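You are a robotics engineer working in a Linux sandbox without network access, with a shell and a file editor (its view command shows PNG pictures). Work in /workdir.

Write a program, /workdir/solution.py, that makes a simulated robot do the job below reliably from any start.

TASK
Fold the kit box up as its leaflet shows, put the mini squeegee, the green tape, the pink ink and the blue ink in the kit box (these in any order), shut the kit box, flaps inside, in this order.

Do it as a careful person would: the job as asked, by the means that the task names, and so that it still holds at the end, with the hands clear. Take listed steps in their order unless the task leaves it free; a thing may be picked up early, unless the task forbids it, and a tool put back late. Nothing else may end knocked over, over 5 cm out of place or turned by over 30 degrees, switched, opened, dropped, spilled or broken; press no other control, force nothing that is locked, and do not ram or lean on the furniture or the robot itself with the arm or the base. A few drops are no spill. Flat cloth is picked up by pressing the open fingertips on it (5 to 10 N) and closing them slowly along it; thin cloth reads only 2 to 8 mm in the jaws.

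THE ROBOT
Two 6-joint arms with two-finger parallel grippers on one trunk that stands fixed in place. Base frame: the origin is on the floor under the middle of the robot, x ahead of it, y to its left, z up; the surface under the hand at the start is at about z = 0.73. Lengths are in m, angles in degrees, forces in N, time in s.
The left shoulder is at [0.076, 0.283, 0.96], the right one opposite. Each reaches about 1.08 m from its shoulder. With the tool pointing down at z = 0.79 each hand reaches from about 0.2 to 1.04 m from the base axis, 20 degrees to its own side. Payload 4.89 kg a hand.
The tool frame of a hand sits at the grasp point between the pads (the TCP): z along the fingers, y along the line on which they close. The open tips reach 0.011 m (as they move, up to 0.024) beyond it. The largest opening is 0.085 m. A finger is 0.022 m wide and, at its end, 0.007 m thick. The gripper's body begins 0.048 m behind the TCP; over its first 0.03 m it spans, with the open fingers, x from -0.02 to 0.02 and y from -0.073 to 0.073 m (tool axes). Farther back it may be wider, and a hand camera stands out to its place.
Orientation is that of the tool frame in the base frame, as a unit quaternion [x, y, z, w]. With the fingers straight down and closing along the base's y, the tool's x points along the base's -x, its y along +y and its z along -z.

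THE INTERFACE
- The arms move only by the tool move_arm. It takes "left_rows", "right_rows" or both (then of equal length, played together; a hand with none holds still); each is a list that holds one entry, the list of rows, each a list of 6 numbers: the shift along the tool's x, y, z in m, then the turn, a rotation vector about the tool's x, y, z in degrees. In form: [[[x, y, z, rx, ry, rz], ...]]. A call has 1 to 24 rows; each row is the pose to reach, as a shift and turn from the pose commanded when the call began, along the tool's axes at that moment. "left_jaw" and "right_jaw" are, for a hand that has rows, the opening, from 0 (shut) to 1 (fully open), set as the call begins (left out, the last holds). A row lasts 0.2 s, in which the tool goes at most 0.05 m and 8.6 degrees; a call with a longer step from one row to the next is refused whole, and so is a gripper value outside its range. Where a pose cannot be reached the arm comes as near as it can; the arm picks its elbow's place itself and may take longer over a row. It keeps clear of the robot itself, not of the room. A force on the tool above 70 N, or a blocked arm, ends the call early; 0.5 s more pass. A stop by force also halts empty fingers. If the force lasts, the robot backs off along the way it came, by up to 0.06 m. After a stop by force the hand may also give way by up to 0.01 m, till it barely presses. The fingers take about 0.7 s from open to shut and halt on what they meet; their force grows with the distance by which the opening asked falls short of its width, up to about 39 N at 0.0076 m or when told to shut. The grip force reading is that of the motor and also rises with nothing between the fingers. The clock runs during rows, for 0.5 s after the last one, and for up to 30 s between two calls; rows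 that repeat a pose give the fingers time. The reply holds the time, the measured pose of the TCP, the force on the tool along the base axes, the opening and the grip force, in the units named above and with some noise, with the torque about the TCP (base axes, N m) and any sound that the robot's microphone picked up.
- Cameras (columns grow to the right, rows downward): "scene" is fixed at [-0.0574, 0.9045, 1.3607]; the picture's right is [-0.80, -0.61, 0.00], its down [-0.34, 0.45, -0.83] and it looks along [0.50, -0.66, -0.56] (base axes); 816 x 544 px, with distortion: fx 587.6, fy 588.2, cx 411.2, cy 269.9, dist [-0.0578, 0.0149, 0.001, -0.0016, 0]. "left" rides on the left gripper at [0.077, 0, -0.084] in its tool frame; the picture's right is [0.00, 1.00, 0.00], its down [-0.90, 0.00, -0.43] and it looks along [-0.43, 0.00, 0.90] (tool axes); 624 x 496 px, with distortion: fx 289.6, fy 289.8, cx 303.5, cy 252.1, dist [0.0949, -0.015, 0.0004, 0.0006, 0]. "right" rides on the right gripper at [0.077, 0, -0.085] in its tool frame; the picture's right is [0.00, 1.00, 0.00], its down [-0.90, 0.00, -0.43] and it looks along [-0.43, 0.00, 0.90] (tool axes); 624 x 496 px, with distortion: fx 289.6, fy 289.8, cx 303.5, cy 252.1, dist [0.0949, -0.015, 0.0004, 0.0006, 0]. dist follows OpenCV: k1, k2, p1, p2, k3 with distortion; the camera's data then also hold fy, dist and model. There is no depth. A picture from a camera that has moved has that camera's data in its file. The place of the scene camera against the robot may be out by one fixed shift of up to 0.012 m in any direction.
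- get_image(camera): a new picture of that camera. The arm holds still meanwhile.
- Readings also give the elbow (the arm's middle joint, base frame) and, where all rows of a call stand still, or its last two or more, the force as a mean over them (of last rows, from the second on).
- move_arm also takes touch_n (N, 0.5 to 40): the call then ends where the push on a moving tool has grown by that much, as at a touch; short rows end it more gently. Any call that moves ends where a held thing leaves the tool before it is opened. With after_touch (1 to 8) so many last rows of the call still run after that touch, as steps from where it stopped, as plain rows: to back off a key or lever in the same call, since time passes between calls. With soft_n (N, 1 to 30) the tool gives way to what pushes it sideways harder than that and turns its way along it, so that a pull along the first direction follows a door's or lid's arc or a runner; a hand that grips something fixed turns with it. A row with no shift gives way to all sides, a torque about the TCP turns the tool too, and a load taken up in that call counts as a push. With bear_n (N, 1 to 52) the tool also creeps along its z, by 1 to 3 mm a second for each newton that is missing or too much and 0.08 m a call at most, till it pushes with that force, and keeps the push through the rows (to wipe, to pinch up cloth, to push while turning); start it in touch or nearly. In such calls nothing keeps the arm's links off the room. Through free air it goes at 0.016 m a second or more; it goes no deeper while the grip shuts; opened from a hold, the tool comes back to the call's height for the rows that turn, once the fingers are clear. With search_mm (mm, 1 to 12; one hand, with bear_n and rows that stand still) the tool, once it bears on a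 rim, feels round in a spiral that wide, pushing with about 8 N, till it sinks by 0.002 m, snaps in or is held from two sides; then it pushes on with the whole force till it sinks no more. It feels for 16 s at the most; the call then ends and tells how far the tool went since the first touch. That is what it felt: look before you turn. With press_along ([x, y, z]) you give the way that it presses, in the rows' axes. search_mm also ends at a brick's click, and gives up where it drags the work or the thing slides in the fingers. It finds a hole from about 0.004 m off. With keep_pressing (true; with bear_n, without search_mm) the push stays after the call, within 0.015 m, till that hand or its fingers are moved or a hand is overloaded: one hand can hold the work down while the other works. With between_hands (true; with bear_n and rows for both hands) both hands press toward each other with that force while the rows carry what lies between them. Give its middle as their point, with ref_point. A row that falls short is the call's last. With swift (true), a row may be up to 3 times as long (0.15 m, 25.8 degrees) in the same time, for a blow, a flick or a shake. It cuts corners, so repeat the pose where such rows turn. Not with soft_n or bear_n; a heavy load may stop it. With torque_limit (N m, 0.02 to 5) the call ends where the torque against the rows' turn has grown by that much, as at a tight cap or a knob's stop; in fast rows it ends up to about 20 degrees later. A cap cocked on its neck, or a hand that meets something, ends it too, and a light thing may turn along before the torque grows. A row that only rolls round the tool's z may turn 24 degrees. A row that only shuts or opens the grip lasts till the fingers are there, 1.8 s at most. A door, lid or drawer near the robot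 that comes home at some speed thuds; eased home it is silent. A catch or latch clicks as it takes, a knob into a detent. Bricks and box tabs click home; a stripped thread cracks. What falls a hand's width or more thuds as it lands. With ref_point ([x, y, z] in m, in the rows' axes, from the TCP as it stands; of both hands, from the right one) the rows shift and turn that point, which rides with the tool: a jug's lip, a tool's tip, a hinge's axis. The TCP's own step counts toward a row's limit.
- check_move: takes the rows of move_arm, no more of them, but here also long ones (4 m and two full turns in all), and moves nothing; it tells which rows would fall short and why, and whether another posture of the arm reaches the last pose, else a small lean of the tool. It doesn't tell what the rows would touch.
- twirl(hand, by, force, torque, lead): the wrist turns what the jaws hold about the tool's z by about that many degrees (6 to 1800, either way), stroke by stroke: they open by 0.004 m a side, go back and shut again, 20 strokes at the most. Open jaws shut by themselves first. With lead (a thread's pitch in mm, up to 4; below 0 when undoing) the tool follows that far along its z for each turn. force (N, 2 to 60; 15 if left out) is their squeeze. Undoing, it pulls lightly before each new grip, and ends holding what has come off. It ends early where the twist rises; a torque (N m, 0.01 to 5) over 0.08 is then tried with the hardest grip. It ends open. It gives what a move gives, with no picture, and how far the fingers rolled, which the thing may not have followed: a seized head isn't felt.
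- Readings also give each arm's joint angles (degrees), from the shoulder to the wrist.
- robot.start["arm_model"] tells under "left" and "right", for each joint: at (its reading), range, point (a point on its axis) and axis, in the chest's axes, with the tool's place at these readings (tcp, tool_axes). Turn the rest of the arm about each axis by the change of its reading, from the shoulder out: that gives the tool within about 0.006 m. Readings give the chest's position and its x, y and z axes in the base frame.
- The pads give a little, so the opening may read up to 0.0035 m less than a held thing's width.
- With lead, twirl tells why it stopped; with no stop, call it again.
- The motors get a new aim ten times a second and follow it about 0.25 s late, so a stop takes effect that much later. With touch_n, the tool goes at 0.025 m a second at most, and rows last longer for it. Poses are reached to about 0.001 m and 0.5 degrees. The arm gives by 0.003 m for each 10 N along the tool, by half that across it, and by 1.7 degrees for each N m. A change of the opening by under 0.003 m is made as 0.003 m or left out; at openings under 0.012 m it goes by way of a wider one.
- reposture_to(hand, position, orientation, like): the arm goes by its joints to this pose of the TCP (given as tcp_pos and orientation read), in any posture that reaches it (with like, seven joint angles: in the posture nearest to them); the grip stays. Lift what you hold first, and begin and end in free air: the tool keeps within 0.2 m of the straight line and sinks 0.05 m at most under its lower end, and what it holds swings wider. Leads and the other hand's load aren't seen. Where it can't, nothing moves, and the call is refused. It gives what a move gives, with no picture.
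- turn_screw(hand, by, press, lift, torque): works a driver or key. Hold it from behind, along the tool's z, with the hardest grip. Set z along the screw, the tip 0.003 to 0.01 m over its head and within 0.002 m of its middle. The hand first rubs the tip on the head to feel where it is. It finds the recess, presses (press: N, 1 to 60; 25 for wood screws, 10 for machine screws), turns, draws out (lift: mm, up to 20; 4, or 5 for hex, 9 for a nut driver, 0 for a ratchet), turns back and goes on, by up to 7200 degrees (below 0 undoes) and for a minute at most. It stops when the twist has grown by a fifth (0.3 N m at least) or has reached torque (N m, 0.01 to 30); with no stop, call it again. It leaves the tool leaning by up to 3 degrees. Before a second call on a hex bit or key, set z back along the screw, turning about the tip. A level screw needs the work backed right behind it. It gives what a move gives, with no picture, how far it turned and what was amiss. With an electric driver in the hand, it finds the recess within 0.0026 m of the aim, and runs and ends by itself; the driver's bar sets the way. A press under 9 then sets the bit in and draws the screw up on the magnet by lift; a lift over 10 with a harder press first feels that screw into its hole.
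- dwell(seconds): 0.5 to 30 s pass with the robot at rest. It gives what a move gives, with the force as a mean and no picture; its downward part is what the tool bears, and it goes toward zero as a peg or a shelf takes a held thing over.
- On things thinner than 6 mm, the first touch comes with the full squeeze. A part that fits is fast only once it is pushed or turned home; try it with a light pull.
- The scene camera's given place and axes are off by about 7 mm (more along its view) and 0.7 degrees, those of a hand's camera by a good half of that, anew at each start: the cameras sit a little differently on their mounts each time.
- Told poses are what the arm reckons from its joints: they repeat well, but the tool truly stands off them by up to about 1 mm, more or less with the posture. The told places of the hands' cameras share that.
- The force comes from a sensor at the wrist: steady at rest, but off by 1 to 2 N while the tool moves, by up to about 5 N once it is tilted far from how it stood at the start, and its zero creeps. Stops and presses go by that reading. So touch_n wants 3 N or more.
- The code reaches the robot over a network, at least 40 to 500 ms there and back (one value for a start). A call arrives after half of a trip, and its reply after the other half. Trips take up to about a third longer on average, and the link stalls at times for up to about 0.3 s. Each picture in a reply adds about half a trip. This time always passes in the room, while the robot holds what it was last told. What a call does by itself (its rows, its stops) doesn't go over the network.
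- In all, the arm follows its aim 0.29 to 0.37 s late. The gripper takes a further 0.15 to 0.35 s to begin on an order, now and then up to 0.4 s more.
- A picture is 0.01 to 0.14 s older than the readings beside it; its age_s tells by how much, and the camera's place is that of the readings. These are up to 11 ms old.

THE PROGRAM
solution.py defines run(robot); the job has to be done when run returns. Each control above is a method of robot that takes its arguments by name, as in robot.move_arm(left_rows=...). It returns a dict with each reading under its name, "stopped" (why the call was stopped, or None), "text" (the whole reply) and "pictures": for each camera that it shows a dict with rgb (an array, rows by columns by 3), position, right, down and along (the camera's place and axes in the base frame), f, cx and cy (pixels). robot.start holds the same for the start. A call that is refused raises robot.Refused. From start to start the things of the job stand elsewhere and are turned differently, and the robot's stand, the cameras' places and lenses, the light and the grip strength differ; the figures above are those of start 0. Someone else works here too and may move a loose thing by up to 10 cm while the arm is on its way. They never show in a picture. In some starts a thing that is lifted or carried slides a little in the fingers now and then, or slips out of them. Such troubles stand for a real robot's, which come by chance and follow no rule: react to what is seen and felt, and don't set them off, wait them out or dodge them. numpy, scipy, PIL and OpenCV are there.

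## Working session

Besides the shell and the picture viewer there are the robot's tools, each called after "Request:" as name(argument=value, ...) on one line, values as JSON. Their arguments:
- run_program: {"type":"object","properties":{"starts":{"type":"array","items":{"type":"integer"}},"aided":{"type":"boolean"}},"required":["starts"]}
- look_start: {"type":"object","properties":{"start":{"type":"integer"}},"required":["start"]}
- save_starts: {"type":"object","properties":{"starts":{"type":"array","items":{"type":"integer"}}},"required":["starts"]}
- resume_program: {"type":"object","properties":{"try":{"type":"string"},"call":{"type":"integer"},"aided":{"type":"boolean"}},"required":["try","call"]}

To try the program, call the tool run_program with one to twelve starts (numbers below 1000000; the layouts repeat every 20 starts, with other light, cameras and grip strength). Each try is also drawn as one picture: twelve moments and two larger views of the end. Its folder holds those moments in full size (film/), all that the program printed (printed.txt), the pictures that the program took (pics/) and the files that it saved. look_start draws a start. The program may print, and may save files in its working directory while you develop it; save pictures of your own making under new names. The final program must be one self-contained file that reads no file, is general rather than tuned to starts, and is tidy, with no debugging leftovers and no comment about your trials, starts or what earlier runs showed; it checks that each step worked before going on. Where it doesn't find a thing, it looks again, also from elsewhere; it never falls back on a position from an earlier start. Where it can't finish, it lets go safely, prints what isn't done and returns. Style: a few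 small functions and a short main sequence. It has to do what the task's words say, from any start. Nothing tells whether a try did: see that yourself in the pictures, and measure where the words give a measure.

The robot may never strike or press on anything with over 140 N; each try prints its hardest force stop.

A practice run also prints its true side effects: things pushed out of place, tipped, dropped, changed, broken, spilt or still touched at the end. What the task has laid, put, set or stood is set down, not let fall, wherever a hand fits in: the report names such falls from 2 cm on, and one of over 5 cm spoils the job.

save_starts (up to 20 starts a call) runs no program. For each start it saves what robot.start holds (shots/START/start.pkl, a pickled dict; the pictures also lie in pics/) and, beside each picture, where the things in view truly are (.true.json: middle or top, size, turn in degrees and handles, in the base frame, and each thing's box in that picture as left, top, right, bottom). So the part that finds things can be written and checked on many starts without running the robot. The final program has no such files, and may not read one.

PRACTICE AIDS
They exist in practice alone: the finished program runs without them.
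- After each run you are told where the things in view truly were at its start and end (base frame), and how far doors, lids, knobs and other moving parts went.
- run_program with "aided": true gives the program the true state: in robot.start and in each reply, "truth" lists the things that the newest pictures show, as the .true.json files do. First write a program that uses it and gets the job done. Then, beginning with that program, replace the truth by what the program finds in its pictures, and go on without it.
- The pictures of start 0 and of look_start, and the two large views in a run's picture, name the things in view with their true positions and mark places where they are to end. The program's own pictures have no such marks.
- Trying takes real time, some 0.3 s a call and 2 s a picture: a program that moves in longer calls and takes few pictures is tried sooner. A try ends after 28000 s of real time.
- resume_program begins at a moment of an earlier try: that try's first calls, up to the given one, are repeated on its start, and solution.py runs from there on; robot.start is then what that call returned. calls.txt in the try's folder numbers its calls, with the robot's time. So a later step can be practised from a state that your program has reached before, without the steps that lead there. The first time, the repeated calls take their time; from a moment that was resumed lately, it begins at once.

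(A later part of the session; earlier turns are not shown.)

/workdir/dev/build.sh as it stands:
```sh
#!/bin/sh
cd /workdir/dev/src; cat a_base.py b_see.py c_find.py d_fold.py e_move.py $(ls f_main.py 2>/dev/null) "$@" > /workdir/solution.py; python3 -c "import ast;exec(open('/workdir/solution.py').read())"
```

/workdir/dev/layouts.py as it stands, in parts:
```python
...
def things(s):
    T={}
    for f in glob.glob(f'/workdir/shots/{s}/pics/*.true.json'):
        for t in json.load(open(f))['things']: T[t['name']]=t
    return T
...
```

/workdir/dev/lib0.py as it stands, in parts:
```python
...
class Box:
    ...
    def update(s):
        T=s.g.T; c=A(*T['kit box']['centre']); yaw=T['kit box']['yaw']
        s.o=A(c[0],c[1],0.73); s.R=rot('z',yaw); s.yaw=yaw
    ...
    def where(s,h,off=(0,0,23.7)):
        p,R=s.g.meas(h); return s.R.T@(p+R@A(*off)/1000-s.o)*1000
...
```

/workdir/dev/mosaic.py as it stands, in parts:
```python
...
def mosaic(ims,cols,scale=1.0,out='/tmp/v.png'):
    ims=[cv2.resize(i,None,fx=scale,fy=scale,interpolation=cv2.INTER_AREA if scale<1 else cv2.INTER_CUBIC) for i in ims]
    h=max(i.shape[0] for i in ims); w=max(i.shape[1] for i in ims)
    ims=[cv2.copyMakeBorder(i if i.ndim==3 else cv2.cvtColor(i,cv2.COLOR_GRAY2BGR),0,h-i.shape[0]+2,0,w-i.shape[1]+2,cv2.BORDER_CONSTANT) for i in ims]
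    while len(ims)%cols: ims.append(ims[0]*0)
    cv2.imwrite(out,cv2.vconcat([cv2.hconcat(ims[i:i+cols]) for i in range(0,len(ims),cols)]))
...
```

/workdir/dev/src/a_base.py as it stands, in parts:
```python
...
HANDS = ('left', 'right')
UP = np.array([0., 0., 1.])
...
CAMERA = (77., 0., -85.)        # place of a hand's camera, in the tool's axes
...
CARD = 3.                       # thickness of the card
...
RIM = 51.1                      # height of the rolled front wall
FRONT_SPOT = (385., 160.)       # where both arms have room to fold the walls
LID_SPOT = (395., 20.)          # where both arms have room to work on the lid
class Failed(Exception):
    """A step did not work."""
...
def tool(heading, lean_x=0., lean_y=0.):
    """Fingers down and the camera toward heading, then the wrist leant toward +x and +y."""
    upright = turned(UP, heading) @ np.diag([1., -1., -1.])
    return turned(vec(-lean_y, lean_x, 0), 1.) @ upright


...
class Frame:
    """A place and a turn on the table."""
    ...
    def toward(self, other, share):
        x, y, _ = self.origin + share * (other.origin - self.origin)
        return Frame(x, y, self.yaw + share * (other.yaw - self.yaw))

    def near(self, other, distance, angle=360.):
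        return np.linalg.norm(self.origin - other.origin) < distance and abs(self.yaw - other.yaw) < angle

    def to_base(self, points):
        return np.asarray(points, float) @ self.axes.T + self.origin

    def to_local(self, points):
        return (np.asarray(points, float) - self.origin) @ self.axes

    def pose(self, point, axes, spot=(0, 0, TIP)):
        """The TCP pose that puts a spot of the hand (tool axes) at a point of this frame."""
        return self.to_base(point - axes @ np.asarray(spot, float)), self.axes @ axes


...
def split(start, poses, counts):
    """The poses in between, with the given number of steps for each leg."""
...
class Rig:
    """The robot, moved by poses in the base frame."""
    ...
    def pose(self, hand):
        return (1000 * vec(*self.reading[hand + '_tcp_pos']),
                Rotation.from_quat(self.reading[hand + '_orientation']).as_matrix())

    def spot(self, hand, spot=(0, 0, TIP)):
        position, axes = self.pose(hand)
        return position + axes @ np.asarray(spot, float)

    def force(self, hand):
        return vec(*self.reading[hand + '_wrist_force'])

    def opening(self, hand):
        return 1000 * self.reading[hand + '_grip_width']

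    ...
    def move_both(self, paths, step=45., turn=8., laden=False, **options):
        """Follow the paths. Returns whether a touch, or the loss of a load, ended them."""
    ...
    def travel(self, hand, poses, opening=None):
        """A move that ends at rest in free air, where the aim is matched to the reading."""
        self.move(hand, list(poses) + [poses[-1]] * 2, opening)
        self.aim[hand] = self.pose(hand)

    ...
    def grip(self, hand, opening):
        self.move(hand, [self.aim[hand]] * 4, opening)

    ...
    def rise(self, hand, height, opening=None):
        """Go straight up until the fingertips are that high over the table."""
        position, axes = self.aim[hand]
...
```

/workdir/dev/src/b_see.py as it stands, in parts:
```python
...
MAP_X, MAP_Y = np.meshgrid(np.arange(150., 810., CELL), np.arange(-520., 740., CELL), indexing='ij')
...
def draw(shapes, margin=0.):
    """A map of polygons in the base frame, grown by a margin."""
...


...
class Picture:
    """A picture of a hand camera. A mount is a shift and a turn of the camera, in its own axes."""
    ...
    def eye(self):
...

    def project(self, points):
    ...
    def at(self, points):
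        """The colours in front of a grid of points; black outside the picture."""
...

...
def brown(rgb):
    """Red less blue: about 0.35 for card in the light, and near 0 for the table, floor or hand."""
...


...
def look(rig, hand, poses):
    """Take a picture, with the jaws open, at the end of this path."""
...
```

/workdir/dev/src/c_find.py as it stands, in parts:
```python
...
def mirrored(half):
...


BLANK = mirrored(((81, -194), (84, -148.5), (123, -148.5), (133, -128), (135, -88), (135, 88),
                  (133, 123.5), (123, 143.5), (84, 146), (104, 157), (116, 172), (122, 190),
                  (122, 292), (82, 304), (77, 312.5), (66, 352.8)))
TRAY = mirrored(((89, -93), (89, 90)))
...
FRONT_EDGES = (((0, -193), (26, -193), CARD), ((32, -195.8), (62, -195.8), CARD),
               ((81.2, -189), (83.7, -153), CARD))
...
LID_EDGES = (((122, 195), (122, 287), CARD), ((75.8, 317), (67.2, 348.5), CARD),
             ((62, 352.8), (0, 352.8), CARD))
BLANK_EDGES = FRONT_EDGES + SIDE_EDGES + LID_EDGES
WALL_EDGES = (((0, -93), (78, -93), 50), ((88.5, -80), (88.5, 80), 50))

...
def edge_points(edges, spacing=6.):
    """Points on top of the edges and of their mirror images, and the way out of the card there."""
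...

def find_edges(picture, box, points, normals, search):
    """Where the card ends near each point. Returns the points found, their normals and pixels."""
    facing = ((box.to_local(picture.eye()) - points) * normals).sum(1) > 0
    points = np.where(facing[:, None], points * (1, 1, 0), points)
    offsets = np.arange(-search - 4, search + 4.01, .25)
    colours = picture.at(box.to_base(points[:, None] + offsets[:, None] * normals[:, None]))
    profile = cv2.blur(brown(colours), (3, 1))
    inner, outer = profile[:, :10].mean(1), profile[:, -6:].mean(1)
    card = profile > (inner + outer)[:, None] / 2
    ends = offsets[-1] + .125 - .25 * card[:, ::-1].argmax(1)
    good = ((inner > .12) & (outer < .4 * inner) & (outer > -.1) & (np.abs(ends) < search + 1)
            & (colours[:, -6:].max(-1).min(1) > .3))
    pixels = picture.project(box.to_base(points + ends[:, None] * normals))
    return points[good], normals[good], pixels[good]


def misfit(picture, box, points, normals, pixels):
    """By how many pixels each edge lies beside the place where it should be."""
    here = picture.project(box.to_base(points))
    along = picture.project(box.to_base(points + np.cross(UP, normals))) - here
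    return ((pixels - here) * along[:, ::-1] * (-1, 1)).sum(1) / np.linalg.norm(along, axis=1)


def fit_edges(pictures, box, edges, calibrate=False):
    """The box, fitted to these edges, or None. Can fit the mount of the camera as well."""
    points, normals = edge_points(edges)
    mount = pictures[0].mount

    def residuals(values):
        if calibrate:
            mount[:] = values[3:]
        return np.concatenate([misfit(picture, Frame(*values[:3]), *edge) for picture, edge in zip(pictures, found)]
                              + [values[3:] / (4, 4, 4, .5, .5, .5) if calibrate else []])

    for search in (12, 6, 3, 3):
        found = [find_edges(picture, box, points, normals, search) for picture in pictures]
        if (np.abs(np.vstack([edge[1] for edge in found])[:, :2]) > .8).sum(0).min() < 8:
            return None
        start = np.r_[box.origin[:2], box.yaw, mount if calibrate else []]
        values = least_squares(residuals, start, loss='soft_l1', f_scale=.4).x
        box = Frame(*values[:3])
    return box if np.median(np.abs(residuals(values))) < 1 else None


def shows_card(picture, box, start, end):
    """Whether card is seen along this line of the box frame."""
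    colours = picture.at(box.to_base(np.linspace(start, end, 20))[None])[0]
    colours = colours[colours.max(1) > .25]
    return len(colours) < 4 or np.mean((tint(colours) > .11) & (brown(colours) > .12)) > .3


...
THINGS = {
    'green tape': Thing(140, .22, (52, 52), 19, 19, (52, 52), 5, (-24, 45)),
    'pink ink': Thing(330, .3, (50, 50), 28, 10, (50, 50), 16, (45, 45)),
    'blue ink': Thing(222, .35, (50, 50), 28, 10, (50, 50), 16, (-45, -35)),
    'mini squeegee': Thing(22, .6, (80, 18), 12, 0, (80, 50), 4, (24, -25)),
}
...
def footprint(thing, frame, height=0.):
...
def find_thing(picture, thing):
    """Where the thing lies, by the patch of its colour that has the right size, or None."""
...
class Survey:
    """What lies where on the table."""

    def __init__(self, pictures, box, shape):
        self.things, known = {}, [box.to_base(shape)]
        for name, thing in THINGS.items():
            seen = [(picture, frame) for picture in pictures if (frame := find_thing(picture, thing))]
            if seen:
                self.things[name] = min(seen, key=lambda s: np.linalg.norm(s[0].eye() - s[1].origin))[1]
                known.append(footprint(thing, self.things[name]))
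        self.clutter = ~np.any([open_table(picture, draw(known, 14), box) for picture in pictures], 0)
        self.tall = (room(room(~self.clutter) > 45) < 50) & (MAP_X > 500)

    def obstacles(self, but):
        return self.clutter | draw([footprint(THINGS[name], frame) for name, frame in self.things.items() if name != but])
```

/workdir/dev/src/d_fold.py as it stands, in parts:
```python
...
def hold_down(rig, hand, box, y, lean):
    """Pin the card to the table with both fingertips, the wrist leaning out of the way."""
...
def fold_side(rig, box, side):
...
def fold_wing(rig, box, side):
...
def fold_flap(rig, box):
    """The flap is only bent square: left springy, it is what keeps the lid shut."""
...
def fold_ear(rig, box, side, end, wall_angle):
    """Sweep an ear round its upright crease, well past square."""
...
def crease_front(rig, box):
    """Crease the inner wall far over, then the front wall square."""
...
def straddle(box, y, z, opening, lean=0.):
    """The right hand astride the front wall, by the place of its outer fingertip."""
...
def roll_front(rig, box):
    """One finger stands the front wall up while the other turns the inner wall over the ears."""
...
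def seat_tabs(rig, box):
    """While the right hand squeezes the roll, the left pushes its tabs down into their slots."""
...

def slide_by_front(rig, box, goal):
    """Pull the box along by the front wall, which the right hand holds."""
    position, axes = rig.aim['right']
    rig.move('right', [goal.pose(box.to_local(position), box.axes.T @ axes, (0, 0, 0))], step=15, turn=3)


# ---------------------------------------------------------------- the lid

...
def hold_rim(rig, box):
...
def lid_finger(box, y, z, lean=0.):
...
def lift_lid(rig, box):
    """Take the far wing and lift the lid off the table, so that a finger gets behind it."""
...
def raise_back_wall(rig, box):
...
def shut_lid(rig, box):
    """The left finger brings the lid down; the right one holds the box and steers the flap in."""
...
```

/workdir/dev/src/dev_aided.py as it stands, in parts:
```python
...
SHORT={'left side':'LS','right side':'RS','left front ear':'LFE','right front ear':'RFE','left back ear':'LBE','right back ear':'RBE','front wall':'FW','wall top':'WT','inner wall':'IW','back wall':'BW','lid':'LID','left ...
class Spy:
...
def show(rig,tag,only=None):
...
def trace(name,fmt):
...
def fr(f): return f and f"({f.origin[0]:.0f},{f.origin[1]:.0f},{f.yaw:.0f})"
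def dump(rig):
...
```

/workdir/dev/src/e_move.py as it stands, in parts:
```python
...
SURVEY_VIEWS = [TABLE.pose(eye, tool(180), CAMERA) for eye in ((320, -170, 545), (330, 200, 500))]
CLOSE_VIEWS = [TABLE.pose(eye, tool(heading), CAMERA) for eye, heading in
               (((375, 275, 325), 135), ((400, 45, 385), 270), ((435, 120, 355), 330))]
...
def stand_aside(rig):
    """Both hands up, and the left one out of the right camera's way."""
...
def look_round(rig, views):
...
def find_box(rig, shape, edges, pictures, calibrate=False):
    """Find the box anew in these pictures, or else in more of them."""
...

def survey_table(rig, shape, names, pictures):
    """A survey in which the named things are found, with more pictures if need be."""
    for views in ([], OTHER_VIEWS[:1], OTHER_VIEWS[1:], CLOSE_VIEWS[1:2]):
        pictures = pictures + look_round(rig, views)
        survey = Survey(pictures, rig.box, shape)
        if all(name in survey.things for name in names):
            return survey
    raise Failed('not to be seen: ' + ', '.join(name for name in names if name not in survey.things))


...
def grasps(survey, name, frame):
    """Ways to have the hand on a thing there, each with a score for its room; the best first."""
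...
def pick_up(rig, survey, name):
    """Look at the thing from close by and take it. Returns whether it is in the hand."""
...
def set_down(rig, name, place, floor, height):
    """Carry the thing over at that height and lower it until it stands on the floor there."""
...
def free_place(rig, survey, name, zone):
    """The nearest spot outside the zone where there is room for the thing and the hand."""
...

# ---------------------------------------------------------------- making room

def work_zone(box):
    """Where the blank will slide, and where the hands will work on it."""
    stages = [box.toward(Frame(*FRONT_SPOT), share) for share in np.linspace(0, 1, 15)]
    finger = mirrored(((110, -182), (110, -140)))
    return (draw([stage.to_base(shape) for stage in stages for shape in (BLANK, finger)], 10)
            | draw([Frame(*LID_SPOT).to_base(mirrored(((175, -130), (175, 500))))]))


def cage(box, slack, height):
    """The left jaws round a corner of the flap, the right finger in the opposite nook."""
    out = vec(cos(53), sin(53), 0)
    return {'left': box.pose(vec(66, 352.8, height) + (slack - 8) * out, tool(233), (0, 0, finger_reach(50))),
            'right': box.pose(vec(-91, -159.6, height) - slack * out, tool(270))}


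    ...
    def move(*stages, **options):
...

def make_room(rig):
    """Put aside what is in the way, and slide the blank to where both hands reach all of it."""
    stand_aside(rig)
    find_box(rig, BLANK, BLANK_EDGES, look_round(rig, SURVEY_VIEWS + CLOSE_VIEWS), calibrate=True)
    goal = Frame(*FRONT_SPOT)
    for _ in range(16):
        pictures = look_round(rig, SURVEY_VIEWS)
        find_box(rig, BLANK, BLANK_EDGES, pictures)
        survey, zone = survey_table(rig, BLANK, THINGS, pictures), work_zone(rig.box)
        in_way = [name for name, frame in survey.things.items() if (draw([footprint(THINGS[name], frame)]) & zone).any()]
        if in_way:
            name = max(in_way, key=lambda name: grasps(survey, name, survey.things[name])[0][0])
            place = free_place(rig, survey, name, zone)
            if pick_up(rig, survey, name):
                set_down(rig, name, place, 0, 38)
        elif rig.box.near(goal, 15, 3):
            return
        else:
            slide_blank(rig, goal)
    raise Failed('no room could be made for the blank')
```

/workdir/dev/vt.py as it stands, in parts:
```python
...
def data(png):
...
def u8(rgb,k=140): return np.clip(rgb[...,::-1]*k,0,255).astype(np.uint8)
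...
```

Request:
run_program(starts=[26,32], aided=true)

```text
start 26: the program ran to its end; ended at 113 s after 61 calls; force stops 0; side effects: none; picture: runs/043_start26/film.png
truly, at the start (base frame, m): kit box middle [0.483, 0.152, 0.731], turned -12.0 degrees; mini squeegee middle [0.351, -0.18, 0.739], turned 89.0 degrees; kit box inside top [0.483, 0.153, 0.733], turned -12.0 degrees; green tape middle [0.308, -0.063, 0.739], turned -10.0 degrees; pink ink middle [0.57, -0.193, 0.744], turned -43.0 degrees; blue ink middle [0.384, -0.081, 0.744], turned -11.0 degrees; kit box right back ear middle [0.615, 0.242, 0.731], turned to 0.0 degrees (shut 90.0, open 0.0); box leaflet middle [0.806, 0.105, 0.863], turned -93.0 degrees; kit box right side middle [0.591, 0.129, 0.731], turned to 0.0 degrees (shut 90.0, open 0.0); letter i block middle [0.555, -0.35, 0.742], turned -110.0 degrees; kit box back wall middle [0.507, 0.265, 0.731], turned to -0.0 degrees (shut 90.0, open 0.0); kit box right lid wing middle [0.628, 0.356, 0.731], turned to 0.0 degrees (shut 90.0, open 0.0); kit box lid middle [0.529, 0.373, 0.731], turned to 0.0 degrees (shut 90.0, open 0.0); kit box right front ear middle [0.567, 0.014, 0.731], turned to -0.0 degrees (shut 90.0, open 0.0); letter p block middle [0.445, -0.355, 0.742], turned -78.0 degrees; kit box front wall middle [0.459, 0.038, 0.731], turned to -0.0 degrees (shut 90.0, open 0.0)
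truly, at the end (base frame, m): kit box middle [0.39, 0.16, 0.731], turned 1.0 degrees; mini squeegee middle [0.351, -0.18, 0.739], turned 89.0 degrees; kit box inside top [0.39, 0.162, 0.733], turned 1.0 degrees; green tape middle [0.432, -0.149, 0.739], turned 5.0 degrees; pink ink middle [0.57, -0.193, 0.744], turned -43.0 degrees; blue ink middle [0.43, -0.23, 0.744], turned -11.0 degrees; kit box lid flap middle [0.386, 0.493, 0.732], turned to 0.0 degrees (shut 90.0, open 0.0); kit box right lid wing middle [0.488, 0.391, 0.732], turned to 0.0 degrees (shut 90.0, open 0.0); kit box lid middle [0.387, 0.387, 0.731], turned to 0.0 degrees (shut 90.0, open 0.0); kit box right back ear middle [0.499, 0.277, 0.732], turned to 0.0 degrees (shut 90.0, open 0.0); kit box left lid wing middle [0.287, 0.389, 0.732], turned to 0.0 degrees (shut 90.0, open 0.0); kit box back wall middle [0.389, 0.276, 0.731], turned to -0.0 degrees (shut 90.0, open 0.0); kit box right side middle [0.501, 0.162, 0.732], turned to 0.0 degrees (shut 90.0, open 0.0); kit box left side middle [0.28, 0.159, 0.732], turned to 0.0 degrees (shut 90.0, open 0.0); kit box left back ear middle [0.278, 0.274, 0.732], turned to 0.0 degrees (shut 90.0, open 0.0); kit box front wall middle [0.392, 0.045, 0.732], turned to 0.0 degrees (shut 90.0, open 0.0)
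truly, parts that move: kit box right back ear turns from 90 (shut) to 0 (open) degrees: 0 at the start, 0 to 0 on the way, 0 at the end; kit box right side turns from 90 (shut) to 0 (open) degrees: 0 at the start, 0 to 0 on the way, 0 at the end; kit box back wall turns from 90 (shut) to 0 (open) degrees: -0 at the start, -0 to -0 on the way, -0 at the end; kit box right lid wing turns from 90 (shut) to 0 (open) degrees: 0 at the start, 0 to 0 on the way, 0 at the end; kit box lid turns from 90 (shut) to 0 (open) degrees: 0 at the start, 0 to 0.1 on the way, 0 at the end; kit box right front ear turns from 90 (shut) to 0 (open) degrees: -0 at the start, -0 to -0 on the way, 0 at the end; kit box front wall turns from 90 (shut) to 0 (open) degrees: -0 at the start, -0 to -0 on the way, 0 at the end; kit box lid flap turns from 90 (shut) to 0 (open) degrees: 0 at the start, 0 to 0 on the way, 0 at the end
solution.py:368: RuntimeWarning: invalid value encountered in divide
  return ((pixels - here) * along[:, ::-1] * (-1, 1)).sum(1) / np.linalg.norm(along, axis=1)
#13 box F1 [483,152,-11.9] err(0.2,-0.0) 
#17 box F1 [483,152,-11.8] err(0.3,0.2) 
 pick green tape (309,-62,90) True w51.5
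 set (432,-148,240)
#33 box F2 [483,152,-11.8] err(0.3,0.1) 
 pick blue ink (385,-81,0) True w49.9
 set (430,-230,240)
#49 box F1 [483,152,-11.8] err(0.3,0.3) 
#61 box F3 [391,161,0.7] err(0.6,0.9)

start 32: the program ran to its end; ended at 111 s after 61 calls; force stops 0; side effects: none; picture: runs/043_start32/film.png
truly, at the start (base frame, m): kit box middle [0.472, 0.274, 0.731], turned 29.0 degrees; mini squeegee middle [0.529, -0.238, 0.739], turned 167.0 degrees; kit box inside top [0.471, 0.275, 0.733], turned 29.0 degrees; green tape middle [0.531, -0.022, 0.739], turned -57.0 degrees; pink ink middle [0.659, -0.07, 0.744], turned -13.0 degrees; blue ink middle [0.375, 0.007, 0.744], turned -104.0 degrees; box leaflet middle [0.75, 0.256, 0.863], turned -79.0 degrees; kit box right side middle [0.569, 0.327, 0.731], turned to 0.0 degrees (shut 90.0, open 0.0); letter i block middle [0.555, -0.35, 0.742], turned -110.0 degrees; kit box right front ear middle [0.626, 0.224, 0.731], turned to -0.0 degrees (shut 90.0, open 0.0); kit box right back ear middle [0.513, 0.428, 0.731], turned to 0.0 degrees (shut 90.0, open 0.0); letter p block middle [0.445, -0.355, 0.742], turned -78.0 degrees; kit box front wall middle [0.528, 0.172, 0.731], turned to -0.0 degrees (shut 90.0, open 0.0); kit box back wall middle [0.416, 0.375, 0.731], turned to -0.0 degrees (shut 90.0, open 0.0); kit box wall top middle [0.541, 0.148, 0.731], turned to -0.0 degrees (shut 90.0, open 0.0); kit box inner wall middle [0.554, 0.125, 0.731], turned to 0.0 degrees (shut 90.0, open 0.0)
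truly, at the end (base frame, m): kit box middle [0.391, 0.16, 0.732], turned 1.0 degrees; mini squeegee middle [0.529, -0.238, 0.739], turned 167.0 degrees; kit box inside top [0.391, 0.162, 0.733], turned 1.0 degrees; green tape middle [0.599, -0.016, 0.739], turned -57.0 degrees; pink ink middle [0.659, -0.07, 0.744], turned -13.0 degrees; blue ink middle [0.379, -0.142, 0.744], turned -105.0 degrees; kit box lid flap middle [0.386, 0.492, 0.732], turned to 0.1 degrees (shut 90.0, open 0.0); kit box right lid wing middle [0.488, 0.391, 0.732], turned to 0.0 degrees (shut 90.0, open 0.0); kit box lid middle [0.387, 0.387, 0.731], turned to 0.0 degrees (shut 90.0, open 0.0); kit box right back ear middle [0.5, 0.277, 0.732], turned to 0.0 degrees (shut 90.0, open 0.0); kit box left lid wing middle [0.287, 0.388, 0.731], turned to 0.0 degrees (shut 90.0, open 0.0); kit box back wall middle [0.389, 0.276, 0.732], turned to -0.0 degrees (shut 90.0, open 0.0); kit box right side middle [0.502, 0.162, 0.732], turned to 0.0 degrees (shut 90.0, open 0.0); kit box left side middle [0.281, 0.158, 0.732], turned to 0.0 degrees (shut 90.0, open 0.0); box leaflet middle [0.75, 0.256, 0.863], turned -79.0 degrees; kit box left back ear middle [0.279, 0.274, 0.732], turned to 0.0 degrees (shut 90.0, open 0.0)
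truly, parts that move: kit box right side turns from 90 (shut) to 0 (open) degrees: 0 at the start, 0 to 0 on the way, 0 at the end; kit box right front ear turns from 90 (shut) to 0 (open) degrees: -0 at the start, -0 to -0 on the way, 0 at the end; kit box right back ear turns from 90 (shut) to 0 (open) degrees: 0 at the start, 0 to 0 on the way, 0 at the end; kit box front wall turns from 90 (shut) to 0 (open) degrees: -0 at the start, -0 to -0 on the way, 0 at the end; kit box back wall turns from 90 (shut) to 0 (open) degrees: -0 at the start, -0 to -0 on the way, -0 at the end; kit box wall top turns from 90 (shut) to 0 (open) degrees: -0 at the start, -0 to -0 on the way, -0 at the end; kit box inner wall turns from 90 (shut) to 0 (open) degrees: 0 at the start, 0 to 0 on the way, -0 at the end; kit box right lid wing turns from 90 (shut) to 0 (open) degrees: 0 at the start, 0 to 0 on the way, 0 at the end
solution.py:368: RuntimeWarning: invalid value encountered in divide
  return ((pixels - here) * along[:, ::-1] * (-1, 1)).sum(1) / np.linalg.norm(along, axis=1)
#13 box F1 [473,274,29.1] err(0.6,-0.2) 
#17 box F1 [472,274,29.1] err(0.4,0.0) 
 pick green tape (531,-24,135) True w52.0
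 set (600,-16,240)
#33 box F1 [473,274,29.1] err(0.6,-0.2) 
 pick blue ink (375,6,90) True w50.1
 set (376,-140,240)
#49 box F3 [473,274,29.1] err(0.5,-0.3) 
#61 box F2 [392,160,1.1] err(0.8,-0.0)
```

```bash
cd /workdir/dev/src; python3 - <<'EOF'
s=open('c_find.py').read()
s=s.replace(".sum(1) / np.linalg.norm(along, axis=1)",".sum(1) / (np.linalg.norm(along, axis=1) + 1e-9)")
s=s.replace("def __init__(self, pictures, box, shape):\n        self.things, known = {}, [box.to_base(shape)]","def __init__(self, pictures, box):\n        self.things, known = {}, [box.to_base(BLANK)]")
s=s.replace("""(MAP_X > 500)

""","""(MAP_X > 500)
        self.clutter |= draw([box.to_base(TRAY)], 16) & ~draw([box.to_base(TRAY * .92)])

""")
open('c_find.py','w').write(s)
s=open('e_move.py').read()
s=s.replace("def survey_table(rig, shape, names, pictures):","def survey_table(rig, names, pictures):").replace("Survey(pictures, rig.box, shape)","Survey(pictures, rig.box)")
a=s.index('def work_zone'); b=s.index('def cage')
s=s[:a]+'''def work_zone(box, goal, shapes):
    """Where these shapes pass as the box slides to the goal, and where the hands will work."""
    stages = [box.toward(goal, share) for share in np.linspace(0, 1, 15)]
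    return (draw([stage.to_base(shape) for stage in stages for shape in shapes], 10)
            | draw([Frame(*LID_SPOT).to_base(mirrored(((175, -130), (175, 500))))]))


'''+s[b:]
a=s.index('def make_room')
s=s[:a]+'''def slide_tray(rig, goal):
    """Take the box by its front wall and pull it over the table."""
    box = rig.box
    rig.travel('right', [straddle(box, -102, 110, 28), straddle(box, -102, 60, 28)], opening=28)
    rig.move('right', [straddle(box, -102, 32, 28)], step=8, touch_n=8)
    rig.grip('right', 0)
    if 3 < rig.opening('right') < 13:
        rig.move('right', [straddle(goal, -102, 32, 28)], step=15, turn=3)
    rig.grip('right', 24)
    stand_aside(rig)


def make_room(rig, goal, folded):
    """Put aside what is in the way, and slide the box to where both hands can work on it."""
    shape, edges, slide = (TRAY, WALL_EDGES, slide_tray) if folded else (BLANK, BLANK_EDGES, slide_blank)
    stand_aside(rig)
    for _ in range(16):
        pictures = look_round(rig, SURVEY_VIEWS)
        find_box(rig, shape, edges, pictures)
        survey, zone = survey_table(rig, THINGS, pictures), work_zone(rig.box, goal, [shape] if folded else [shape, NOOK])
        in_way = [name for name, frame in survey.things.items() if (draw([footprint(THINGS[name], frame)]) & zone).any()]
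        if in_way:
            name = max(in_way, key=lambda name: grasps(survey, name, survey.things[name])[0][0])
            place = free_place(rig, survey, name, zone)
            if pick_up(rig, survey, name):
                set_down(rig, name, place, 0, 38)
        elif rig.box.near(goal, 15, 3):
            return
        else:
            slide(rig, goal)
    raise Failed('no room could be made for the box')
'''
s=s.replace("# ---------------------------------------------------------------- making room\n","# ---------------------------------------------------------------- making room\n\nNOOK = mirrored(((110, -182), (110, -140)))     # room for a finger at the front of the blank\n\n")
open('e_move.py','w').write(s)
s=open('d_fold.py').read()
a=s.index('def slide_by_front'); b=s.index('# ---------------------------------------------------------------- the lid')
s='\n'+s[:a]+s[b:]
open('d_fold.py','w').write(s)
EOF
cat > f_main.py <<'EOF'


# ---------------------------------------------------------------- the stages of the job

def measure(rig, eye, axes, edges, needed=True):
    """Look at the box from this place over it, and fit it anew. Returns the picture."""
    picture = look(rig, 'right', [rig.box.pose(eye, axes, CAMERA)])
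    box = fit_edges([picture], rig.box, edges)
    if box is None and needed:
        raise Failed('the box is not where it was')
    rig.box = box or rig.box
    return picture


def work_through(rig, picture, look_again, steps):
    """Each step has a line where card is seen until the step has worked."""
    for what, start, end, step in steps:
        tries = 0
        while shows_card(picture, rig.box, start, end):
            if tries == 3:
                raise Failed(f'the {what} would not fold')
            step()
            picture, tries = look_again(), tries + 1


def calibrate(rig):
    stand_aside(rig)
    find_box(rig, BLANK, BLANK_EDGES, look_round(rig, SURVEY_VIEWS + CLOSE_VIEWS), calibrate=True)


def lock_front(rig):
    roll_front(rig, rig.box)
    for _ in range(3):
        seat_tabs(rig, rig.box)
        if rig.clicks >= 2:
            break
    rig.grip('right', 30)
    rig.rise('right', 110)
    rig.travel('right', [rig.box.pose((0, -160, 200), tool(180))])
    hold_down(rig, 'left', rig.box, 10, 30)


def fold_front(rig):
    def look_again(needed=False):
        return measure(rig, (0, -110, 400), tool(180, 5, -12), FRONT_EDGES + LID_EDGES, needed)

    make_room(rig, Frame(*FRONT_SPOT), folded=False)
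    rig.travel('right', [rig.box.pose((0, -160, 300), tool(180))])
    hold_down(rig, 'left', rig.box, 10, 30)
    work_through(rig, look_again(needed=True), look_again, [
        *[('side wall', (121 * s, -70, CARD), (121 * s, 40, CARD), lambda s=s: fold_side(rig, rig.box, s)) for s in (1, -1)],
        *[('front ear', (98 * s, -112, 0), (98 * s, -135, 0), lambda s=s: fold_ear(rig, rig.box, s, -1, 82)) for s in (-1, 1)],
        ('inner wall', (-60, -137, CARD), (60, -137, CARD), lambda: crease_front(rig, rig.box)),
        ('front wall', (-60, -101, 0), (60, -101, 0), lambda: lock_front(rig))])


def fold_back(rig):
    def look_again(needed=False):
        return measure(rig, (0, 90, 400), tool(180, 5, -12), WALL_EDGES, needed)

    make_room(rig, Frame(*LID_SPOT), folded=True)
    rig.travel('right', [rig.box.pose((0, 0, 300), tool(180))])
    hold_down(rig, 'left', rig.box, 235, 30)
    work_through(rig, look_again(needed=True), look_again, [
        *[('back ear', (96 * s, 115, 0), (96 * s, 138, 0), lambda s=s: fold_ear(rig, rig.box, s, 1, 89)) for s in (-1, 1)],
        *[('wing', (109 * s, 200, CARD), (109 * s, 280, CARD), lambda s=s: fold_wing(rig, rig.box, s)) for s in (1, -1)]])
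    rig.rise('left', 110)


def view_tray(rig, needed=True):
    return measure(rig, (0, -90, 330), tool(270), WALL_EDGES, needed)


def raise_lid(rig):
    def look_again():
        rig.rise('right', 110)
        view_tray(rig)
        return look(rig, 'left', [lid_finger(rig.box, 360, 230), rig.box.pose((0, 400, 340), tool(90), CAMERA)])

    def flap():
        rig.travel('left', [lid_finger(rig.box, 360, 110)])
        hold_down(rig, 'right', rig.box, 170, -30)
        fold_flap(rig, rig.box)

    def lid():
        hold_rim(rig, rig.box)
        lift_lid(rig, rig.box)
        raise_back_wall(rig, rig.box)

    work_through(rig, look_again(), look_again, [
        ('flap', (-50, 346, CARD), (50, 346, CARD), flap),
        ('back wall', (-50, 300, CARD), (50, 300, CARD), lid)])


def is_inside(rig, frame):
    return frame is not None and np.abs(rig.box.to_local(frame.origin)[:2]).max() < 75


def pack(rig):
    for _ in range(12):
        picture = view_tray(rig)
        outside = [name for name, thing in THINGS.items() if not is_inside(rig, find_thing(picture, thing))]
        if not outside:
            return
        name = outside[0]
        if pick_up(rig, survey_table(rig, [name], look_round(rig, SURVEY_VIEWS[:1])), name):
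            place = Frame(*rig.box.to_base((*THINGS[name].place, 0))[:2], rig.box.yaw + 270)
            set_down(rig, name, place, CARD, 63)
    raise Failed('not in the box: ' + ', '.join(outside))


def shut(rig):
    view_tray(rig)
    hold_rim(rig, rig.box)
    shut_lid(rig, rig.box)
    stand_aside(rig)
    view_tray(rig, needed=False)
    picture = look(rig, 'right', [rig.box.pose((-110, 20, 220), tool(180, -18), CAMERA)])
    if (shows_card(picture, rig.box, (94, -75, RIM + 1), (94, -30, RIM + 1))
            or shows_card(picture, rig.box, (-50, -99, RIM + 1), (50, -99, RIM + 1))):
        raise Failed('the lid is not down')


STAGES = (calibrate, fold_front, fold_back, raise_lid, pack, shut)
EOF
cat > /tmp/run.py <<'EOF'
trace('find_box',lambda r,rig,*a:show(rig,'box',()))
LAST={}
def ch(rig):
    T=rig.robot.T; now={v:round(T['kit box '+n]['now']) for n,v in SHORT.items() if 'kit box '+n in T}
    o=[v for v in now if abs(now[v]-LAST.get(v,0))>2]; LAST.update({v:now[v] for v in o}); return o
trace('measure',lambda r,rig,*a:show(rig,'m',ch(rig)))
trace('pick_up',lambda r,rig,s,n:print(' pick',n,fr(s.things[n]),r,'w%.1f'%rig.opening('right')))
trace('set_down',lambda r,rig,n,p,*a:print(' set',fr(p)))
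def run(robot):
    rig=Rig(Spy(robot))
    try:
        for st in STAGES: st(rig)
    except Failed as e: print('FAILED',e)
    show(rig,'end'); dump(rig)
EOF
../build.sh dev_aided.py /tmp/run.py
```

```text
(no output)
```

Request:
run_program(starts=[26], aided=true)

```text
start 26: the program ran to its end; ended at 503 s after 247 calls; force stops 0; side effects: none; picture: runs/044_start26/film.png
truly, at the start (base frame, m): kit box middle [0.483, 0.152, 0.731], turned -12.0 degrees; mini squeegee middle [0.351, -0.18, 0.739], turned 89.0 degrees; kit box inside top [0.483, 0.153, 0.733], turned -12.0 degrees; green tape middle [0.308, -0.063, 0.739], turned -10.0 degrees; pink ink middle [0.57, -0.193, 0.744], turned -43.0 degrees; blue ink middle [0.384, -0.081, 0.744], turned -11.0 degrees; kit box right back ear middle [0.615, 0.242, 0.731], turned to 0.0 degrees (shut 90.0, open 0.0); box leaflet middle [0.806, 0.105, 0.863], turned -93.0 degrees; kit box right side middle [0.591, 0.129, 0.731], turned to 0.0 degrees (shut 90.0, open 0.0); letter i block middle [0.555, -0.35, 0.742], turned -110.0 degrees; kit box back wall middle [0.507, 0.265, 0.731], turned to -0.0 degrees (shut 90.0, open 0.0); kit box right lid wing middle [0.628, 0.356, 0.731], turned to 0.0 degrees (shut 90.0, open 0.0); kit box lid middle [0.529, 0.373, 0.731], turned to 0.0 degrees (shut 90.0, open 0.0); kit box right front ear middle [0.567, 0.014, 0.731], turned to -0.0 degrees (shut 90.0, open 0.0); letter p block middle [0.445, -0.355, 0.742], turned -78.0 degrees; kit box front wall middle [0.459, 0.038, 0.731], turned to -0.0 degrees (shut 90.0, open 0.0)
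truly, at the end (base frame, m): kit box middle [0.399, 0.021, 0.732], turned 0.0 degrees; mini squeegee middle [0.351, -0.18, 0.739], turned 89.0 degrees; kit box inside top [0.399, 0.023, 0.733], turned 0.0 degrees; green tape middle [0.432, -0.149, 0.739], turned -11.0 degrees; pink ink middle [0.57, -0.193, 0.744], turned -43.0 degrees; blue ink middle [0.426, -0.23, 0.744], turned -11.0 degrees; kit box lid middle [0.397, 0.248, 0.731], turned to 0.1 degrees (shut 90.0, open 0.0); kit box left lid wing middle [0.316, 0.25, 0.75], turned to 93.6 degrees (shut 90.0, open 0.0); kit box right lid wing middle [0.478, 0.251, 0.75], turned to 92.2 degrees (shut 90.0, open 0.0); kit box lid flap middle [0.396, 0.354, 0.732], turned to 0.3 degrees (shut 90.0, open 0.0); kit box back wall middle [0.398, 0.137, 0.732], turned to -0.1 degrees (shut 90.0, open 0.0); kit box left back ear middle [0.339, 0.107, 0.755], turned to 94.4 degrees (shut 90.0, open 0.0); kit box right back ear middle [0.457, 0.107, 0.755], turned to 95.3 degrees (shut 90.0, open 0.0); kit box wall top middle [0.399, -0.067, 0.78], turned to 86.0 degrees (shut 90.0, open 0.0); kit box inner wall middle [0.399, -0.063, 0.756], turned to 93.2 degrees (shut 90.0, open 0.0); kit box front wall middle [0.399, -0.071, 0.756], turned to 89.4 degrees (shut 90.0, open 0.0)
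truly, parts that move: kit box right back ear turns from 90 (shut) to 0 (open) degrees: 0 at the start, -14.4 to 164.3 on the way, 95.3 at the end; kit box right side turns from 90 (shut) to 0 (open) degrees: 0 at the start, 0 to 141.5 on the way, 91.5 at the end; kit box back wall turns from 90 (shut) to 0 (open) degrees: -0 at the start, -2.2 to 0.3 on the way, -0.1 at the end; kit box right lid wing turns from 90 (shut) to 0 (open) degrees: 0 at the start, 0 to 157.7 on the way, 92.2 at the end; kit box lid turns from 90 (shut) to 0 (open) degrees: 0 at the start, -0.1 to 0.1 on the way, 0.1 at the end; kit box right front ear turns from 90 (shut) to 0 (open) degrees: -0 at the start, -14.4 to 157.6 on the way, 89.6 at the end; kit box front wall turns from 90 (shut) to 0 (open) degrees: -0 at the start, -0.2 to 91.7 on the way, 89.4 at the end; kit box lid flap turns from 90 (shut) to 0 (open) degrees: 0 at the start, 0 to 0.3 on the way, 0.3 at the end
#13 box F1 [483,152,-11.8] err(0.2,-0.0) 
#20 box F1 [483,152,-11.8] err(0.1,0.1) 
 pick green tape (307,-62,90) True w51.3
 set (432,-148,240)
#36 box F2 [483,152,-11.8] err(0.0,0.1) 
 pick blue ink (385,-81,0) True w49.9
 set (426,-230,240)
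#52 box F1 [483,152,-11.8] err(0.1,-0.1) 
#64 box F5 [417,163,0.4] err(0.3,-0.0) 
#76 box F2 [393,161,1.1] err(0.6,0.5) 
#82 m F1 [392,161,1.1] err(0.1,0.2) 
#95 m F20 [392,161,1.1] err(-0.1,-0.0) RS82
#108 m F22 [395,162,1.1] err(-0.1,0.6) LS82
#114 m F2 [395,162,1.1] err(-0.4,0.8) LS77 LFE93
#120 m F2 [395,162,1.1] err(-0.1,0.2) RS77 RFE91
#136 m F20 [395,162,1.1] err(-0.1,-0.8) FW50 IW84
   ! 168 ['heard: click, click']
#178 m F57 [395,162,1.1] err(-3.1,0.2) LS89 RS89 LFE90 FW89 WT89 IW90
#186 box F2 [398,162,0.7] err(-0.3,0.2) 
#198 box F2 [395,21,0.2] err(0.4,-0.3) 
#204 m F2 [395,20,0.2] err(0.2,-0.6) WT86 IW93
#210 m F1 [396,20,0.1] err(1.3,-0.5) LBE94
#216 m F1 [396,20,0.1] err(1.3,-0.5) RS92 RBE95
#229 m F19 [396,20,0.1] err(1.3,-0.5) RW92
#242 m F22 [396,20,0.1] err(-2.7,-0.5) LW94
FAILED the box is not where it was
#247 end F2 [396,20,0.1] err(-2.7,-0.5) LS91 RS92 LFE90 RFE90 LBE94 RBE95 FW89 WT86 IW93 LW94 RW92
```

```bash
cd /workdir/dev; cat >> vt.py <<'EOF'
def load(run):
    log,mount,white=pickle.load(open(f'/workdir/runs/{run}/log.pkl','rb')); out=[]
    files=sorted(f for f in glob.glob(f'/workdir/runs/{run}/pics/*.png') if not f.split('/')[-1].startswith('000'))
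    for f,(n,cam,T) in zip(files,log): p=Picture(data(f),mount[cam],white[cam]); p.n=n; p.T=T; p.cam=cam; p.file=f; out.append(p)
    return out
def tbox(p):
    k=p.T['kit box']; return Frame(k['centre'][0]*1000,k['centre'][1]*1000,k['yaw'])
def overlay(p,box,edges,search=6):
    im=u8(p.rgb); pts,n=edge_points(edges); f=find_edges(p,box,pts,n,search)
    for u in p.project(box.to_base(pts)): cv2.circle(im,tuple(np.int32(u)),1,(0,0,255),-1)
    for u in f[2]: cv2.circle(im,tuple(np.int32(u)),1,(0,255,0),-1)
    cv2.putText(im,str(p.n),(4,16),0,.6,(0,255,255),2)
    return im
EOF
python3 - <<'EOF'
from vt import *
P=load('044_start26'); print([p.n for p in P])
mosaic([overlay(p,tbox(p),WALL_EDGES if p.n>170 else FRONT_EDGES+LID_EDGES)[:400] for p in P if p.n in (82,108,136,178,204,216,242,247,198)],3,.85)
EOF
```

```text
[5, 7, 9, 11, 13, 18, 20, 24, 34, 36, 40, 50, 52, 62, 64, 74, 76, 82, 95, 108, 114, 120, 136, 178, 184, 186, 196, 198, 204, 210, 216, 229, 242, 247]
```

View /tmp/v.png

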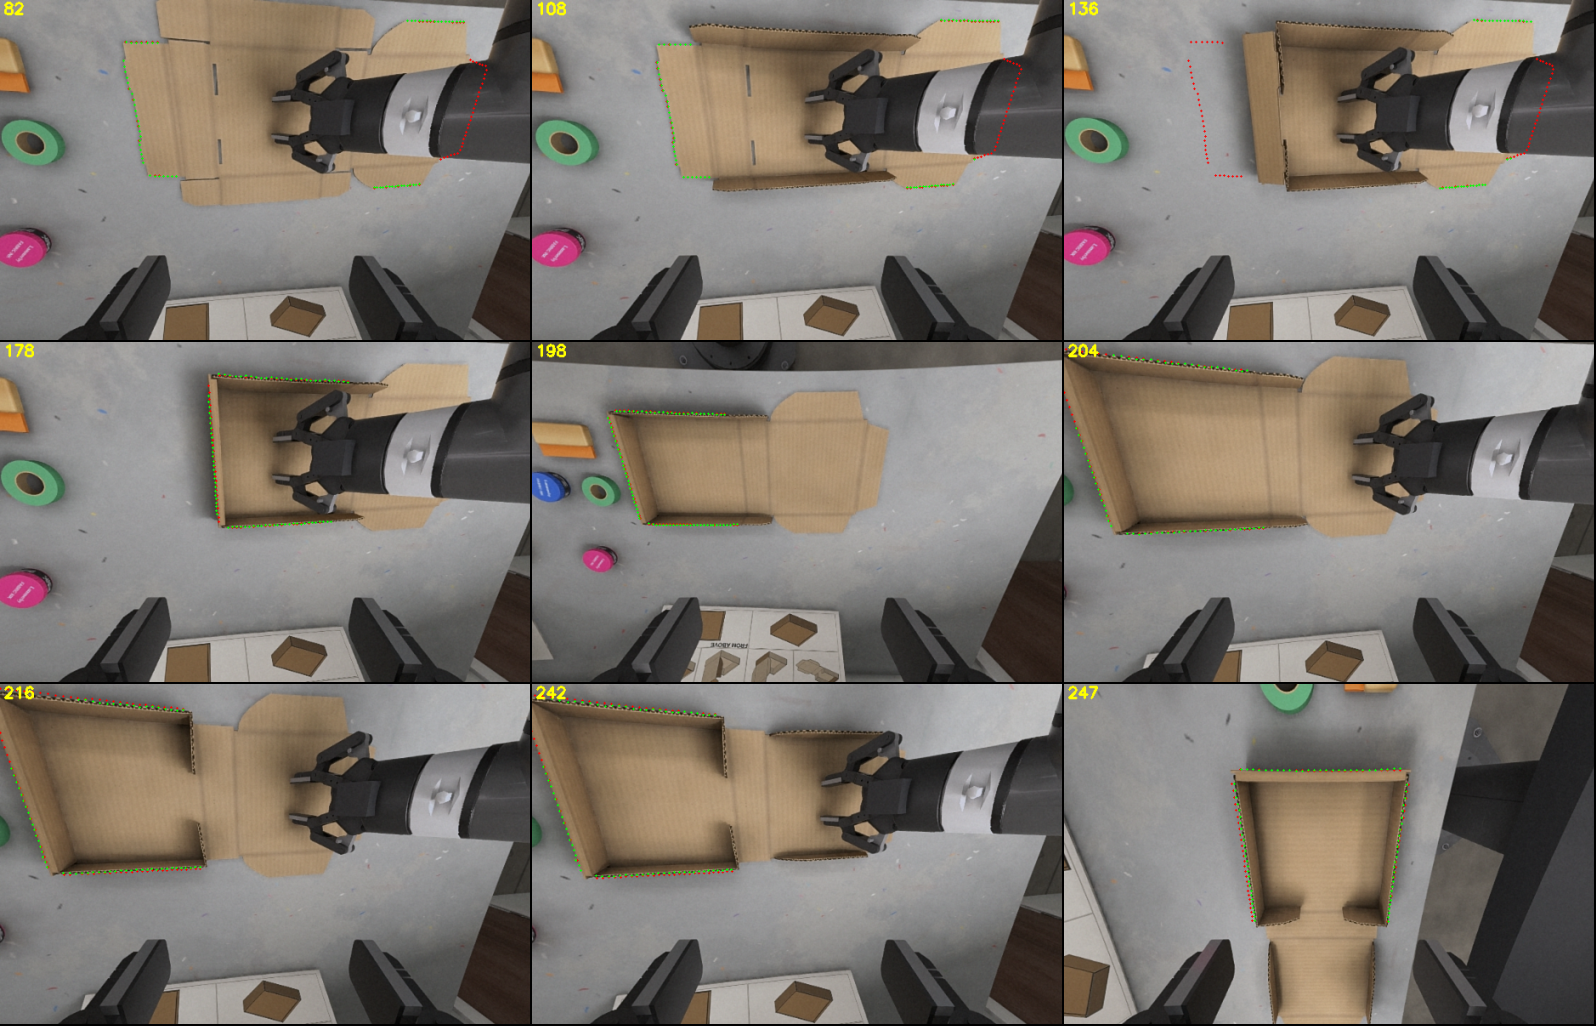

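```bash
cd /workdir/dev; python3 - <<'EOF'
s=open('src/c_find.py').read()
a=s.index('def find_edges'); b=s.index('def misfit')
s=s[:a]+'''def find_edges(picture, box, points, normals, search):
    """Where the card ends near each point. Returns the points found, their normals and pixels."""
    facing = ((box.to_local(picture.eye()) - points) * normals).sum(1) > 0
    points = np.where(facing[:, None], points * (1, 1, 0), points)
    offsets = np.arange(-search - 6, search + 4.01, .25)
    lines = points[:, None] + offsets[:, None] * normals[:, None]
    colours = np.mean([picture.at(box.to_base(lines + aside * np.cross(UP, normals)[:, None]))
                       for aside in range(-3, 4)], 0)
    profile = brown(colours)
    inner, outer = profile[:, :12].mean(1), profile[:, -6:].mean(1)
    card = profile > (outer + np.where(points[:, 2] > CARD, .3, .5) * (inner - outer))[:, None]
    ends = offsets[-1] + .125 - .25 * card[:, ::-1].argmax(1)
    good = ((inner > .12) & (outer < .4 * inner) & (outer > -.1) & (np.abs(ends) < search + 1)
            & (colours[:, -6:].max(-1).min(1) > .3))
    pixels = picture.project(box.to_base(points + ends[:, None] * normals))
    return points[good], normals[good], pixels[good]


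'''+s[b:]
a=s.index('def fit_edges'); b=s.index('def shows_card')
s=s[:a]+'''def fit_edges(pictures, box, edges, calibrate=False):
    """The box, fitted to these edges, or None. Can fit the mount of the camera as well."""
    points, normals = edge_points(edges)
    mount, splay = pictures[0].mount, 0.

    def residuals(values):
        if calibrate:
            mount[:] = values[4:]
        errors = [misfit(picture, Frame(*values[:3]), p + values[3] * n * (1, 0, 0) * (p[:, 2:] > CARD), n, pixels)
                  for picture, (p, n, pixels) in zip(pictures, found)]
        return np.concatenate(errors + [values[3:] / (4, 4, 4, 4, .5, .5, .5)[:len(values) - 3]])

    for search in (12, 6, 4, 4):
        found = [find_edges(picture, box, points, normals, search) for picture in pictures]
        if (np.abs(np.vstack([edge[1] for edge in found])[:, :2]) > .8).sum(0).min() < 8:
            return None
        start = np.r_[box.origin[:2], box.yaw, splay, mount if calibrate else []]
        values = least_squares(residuals, start, loss='soft_l1', f_scale=.4).x
        box, splay = Frame(*values[:3]), values[3]
    box.dbg=(splay,np.median(np.abs(residuals(values))),sum(len(e[0]) for e in found))
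    return box if np.median(np.abs(residuals(values))) < 1 else None


'''+s[b:]
s=s.replace("((88.5, -80), (88.5, 80), 50)","((88, -80), (88, 80), 50)")
open('src/c_find.py','w').write(s)
s=open('src/f_main.py').read()
s=s.replace("tool(180, 5, -12)","tool(180, 13, -12)").replace("(0, 90, 400)","(0, 50, 400)")
open('src/f_main.py','w').write(s)
EOF
python3 - <<'EOF'
from vt import *
P=load('044_start26')
for p in P:
    if p.n<80: continue
    t=tbox(p); b=fit_edges([p],Frame(t.origin[0]+3,t.origin[1]-4,t.yaw),WALL_EDGES if p.n>170 else FRONT_EDGES+LID_EDGES)
    print(p.n,b and (b.origin[:2]-t.origin[:2],round(float(b.yaw),2),np.array(b.dbg)))
ims=[]
for p in P:
    if p.n in (52,62,64): ims.append(u8(p.rgb))
import glob
mosaic(ims,3,.8)
EOF
sed -n 52,64p ../runs/044_start26/calls.txt | cut -c1-200
```

```text
82 (array([0.12, 0.25]), 1.13, array([ 0.  ,  0.13, 68.  ]))
95 (array([-0.04,  0.01]), 1.1, array([ 0.  ,  0.13, 68.  ]))
108 (array([-0.08,  0.69]), 1.15, array([ 0.  ,  0.11, 69.  ]))
114 (array([-0.4,  0.9]), 1.1, array([ 0.  ,  0.14, 69.  ]))
120 (array([-0.08,  0.27]), 1.1, array([ 0.  ,  0.12, 70.  ]))
136 None
178 (array([-0.27,  1.05]), 0.67, array([ 1.05,  0.11, 81.  ]))
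184 (array([-0.09,  1.78]), 0.72, array([ 1.16,  0.08, 82.  ]))
186 (array([-0.23, -1.46]), 0.64, array([ 1.2,  0.1, 82. ]))
196 (array([0.33, 2.26]), 0.2, array([ 1.08,  0.09, 82.  ]))
198 (array([ 0.57, -1.75]), 0.24, array([ 1.15,  0.14, 82.  ]))
204 (array([ 0.17, -1.17]), 0.18, array([ 0.92,  0.19, 71.  ]))
210 (array([ 0.89, -1.15]), 0.2, array([ 0.3 ,  0.14, 72.  ]))
216 (array([-0.11, -1.17]), 0.19, array([-0.63,  0.17, 67.  ]))
229 (array([-0.18, -1.  ]), 0.17, array([-0.59,  0.14, 71.  ]))
242 (array([-0.42, -0.88]), 0.33, array([-0.51,  0.15, 73.  ]))
247 (array([-0.95, -0.57]), 0.43, array([-0.62,  0.14, 82.  ]))
52 87.8 s get_image
53 92.8 s move_arm
54 96.3 s move_arm
55 97.8 s move_arm
56 102.5 s move_arm
57 103.9 s move_arm
58 106.0 s move_arm
59 108.1 s move_arm
60 110.6 s move_arm
61 114.2 s move_arm
62 114.3 s get_image
63 117.3 s move_arm
64 117.4 s get_image
```

```bash
cd /workdir/dev; python3 - <<'EOF'
s=open('src/c_find.py').read()
s=s.replace("points * (1, 1, 0), points)","points * (1, 1, .06), points)").replace("((0, -93), (78, -93), 50)","((0, -93.4), (78, -93.4), 50.5)")
open('src/c_find.py','w').write(s)
EOF
ls ../runs/044_start26/film; cat > /tmp/run.py <<'EOF'
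def run(robot):
    rig=Rig(Spy(robot)); rig.box=box=Frame(483.1,151.9,-11.8); goal=Frame(*FRONT_SPOT)
    def move(*stages, **options):
        rig.move_both({hand: [stage[hand] for stage in stages] for hand in HANDS}, **options)
    rig.travel('right', [cage(box, 9, 280)['right'], cage(box, 9, 60)['right']], opening=0)
    rig.travel('left', [cage(box, 9, 300)['left'], cage(box, 9, 60)['left']], opening=50)
    move(cage(box, 9, 8), cage(box, 9, .3), cage(box, 1, .3))
    for a in (0,.25,.5,.75):
        move(*[cage(box.toward(goal, share), 1, .3) for share in (a+.125,a+.25)], step=12, turn=2)
        print(rig.force('left'),rig.force('right'),rig.opening('left'),rig.spot('left',(0,0,20.5))[2],rig.spot('right')[2])
        robot.get_image(camera='left'); robot.get_image(camera='right')
    move(cage(goal, 8, .3), cage(goal, 8, 60))
EOF
./build.sh dev_aided.py /tmp/run.py
```

```text
00_0s.png
01_25s.png
02_52s.png
03_77s.png
04_104s.png
05_134s.png
06_162s.png
07_210s.png
08_267s.png
09_330s.png
10_412s.png
11_503s.png
```

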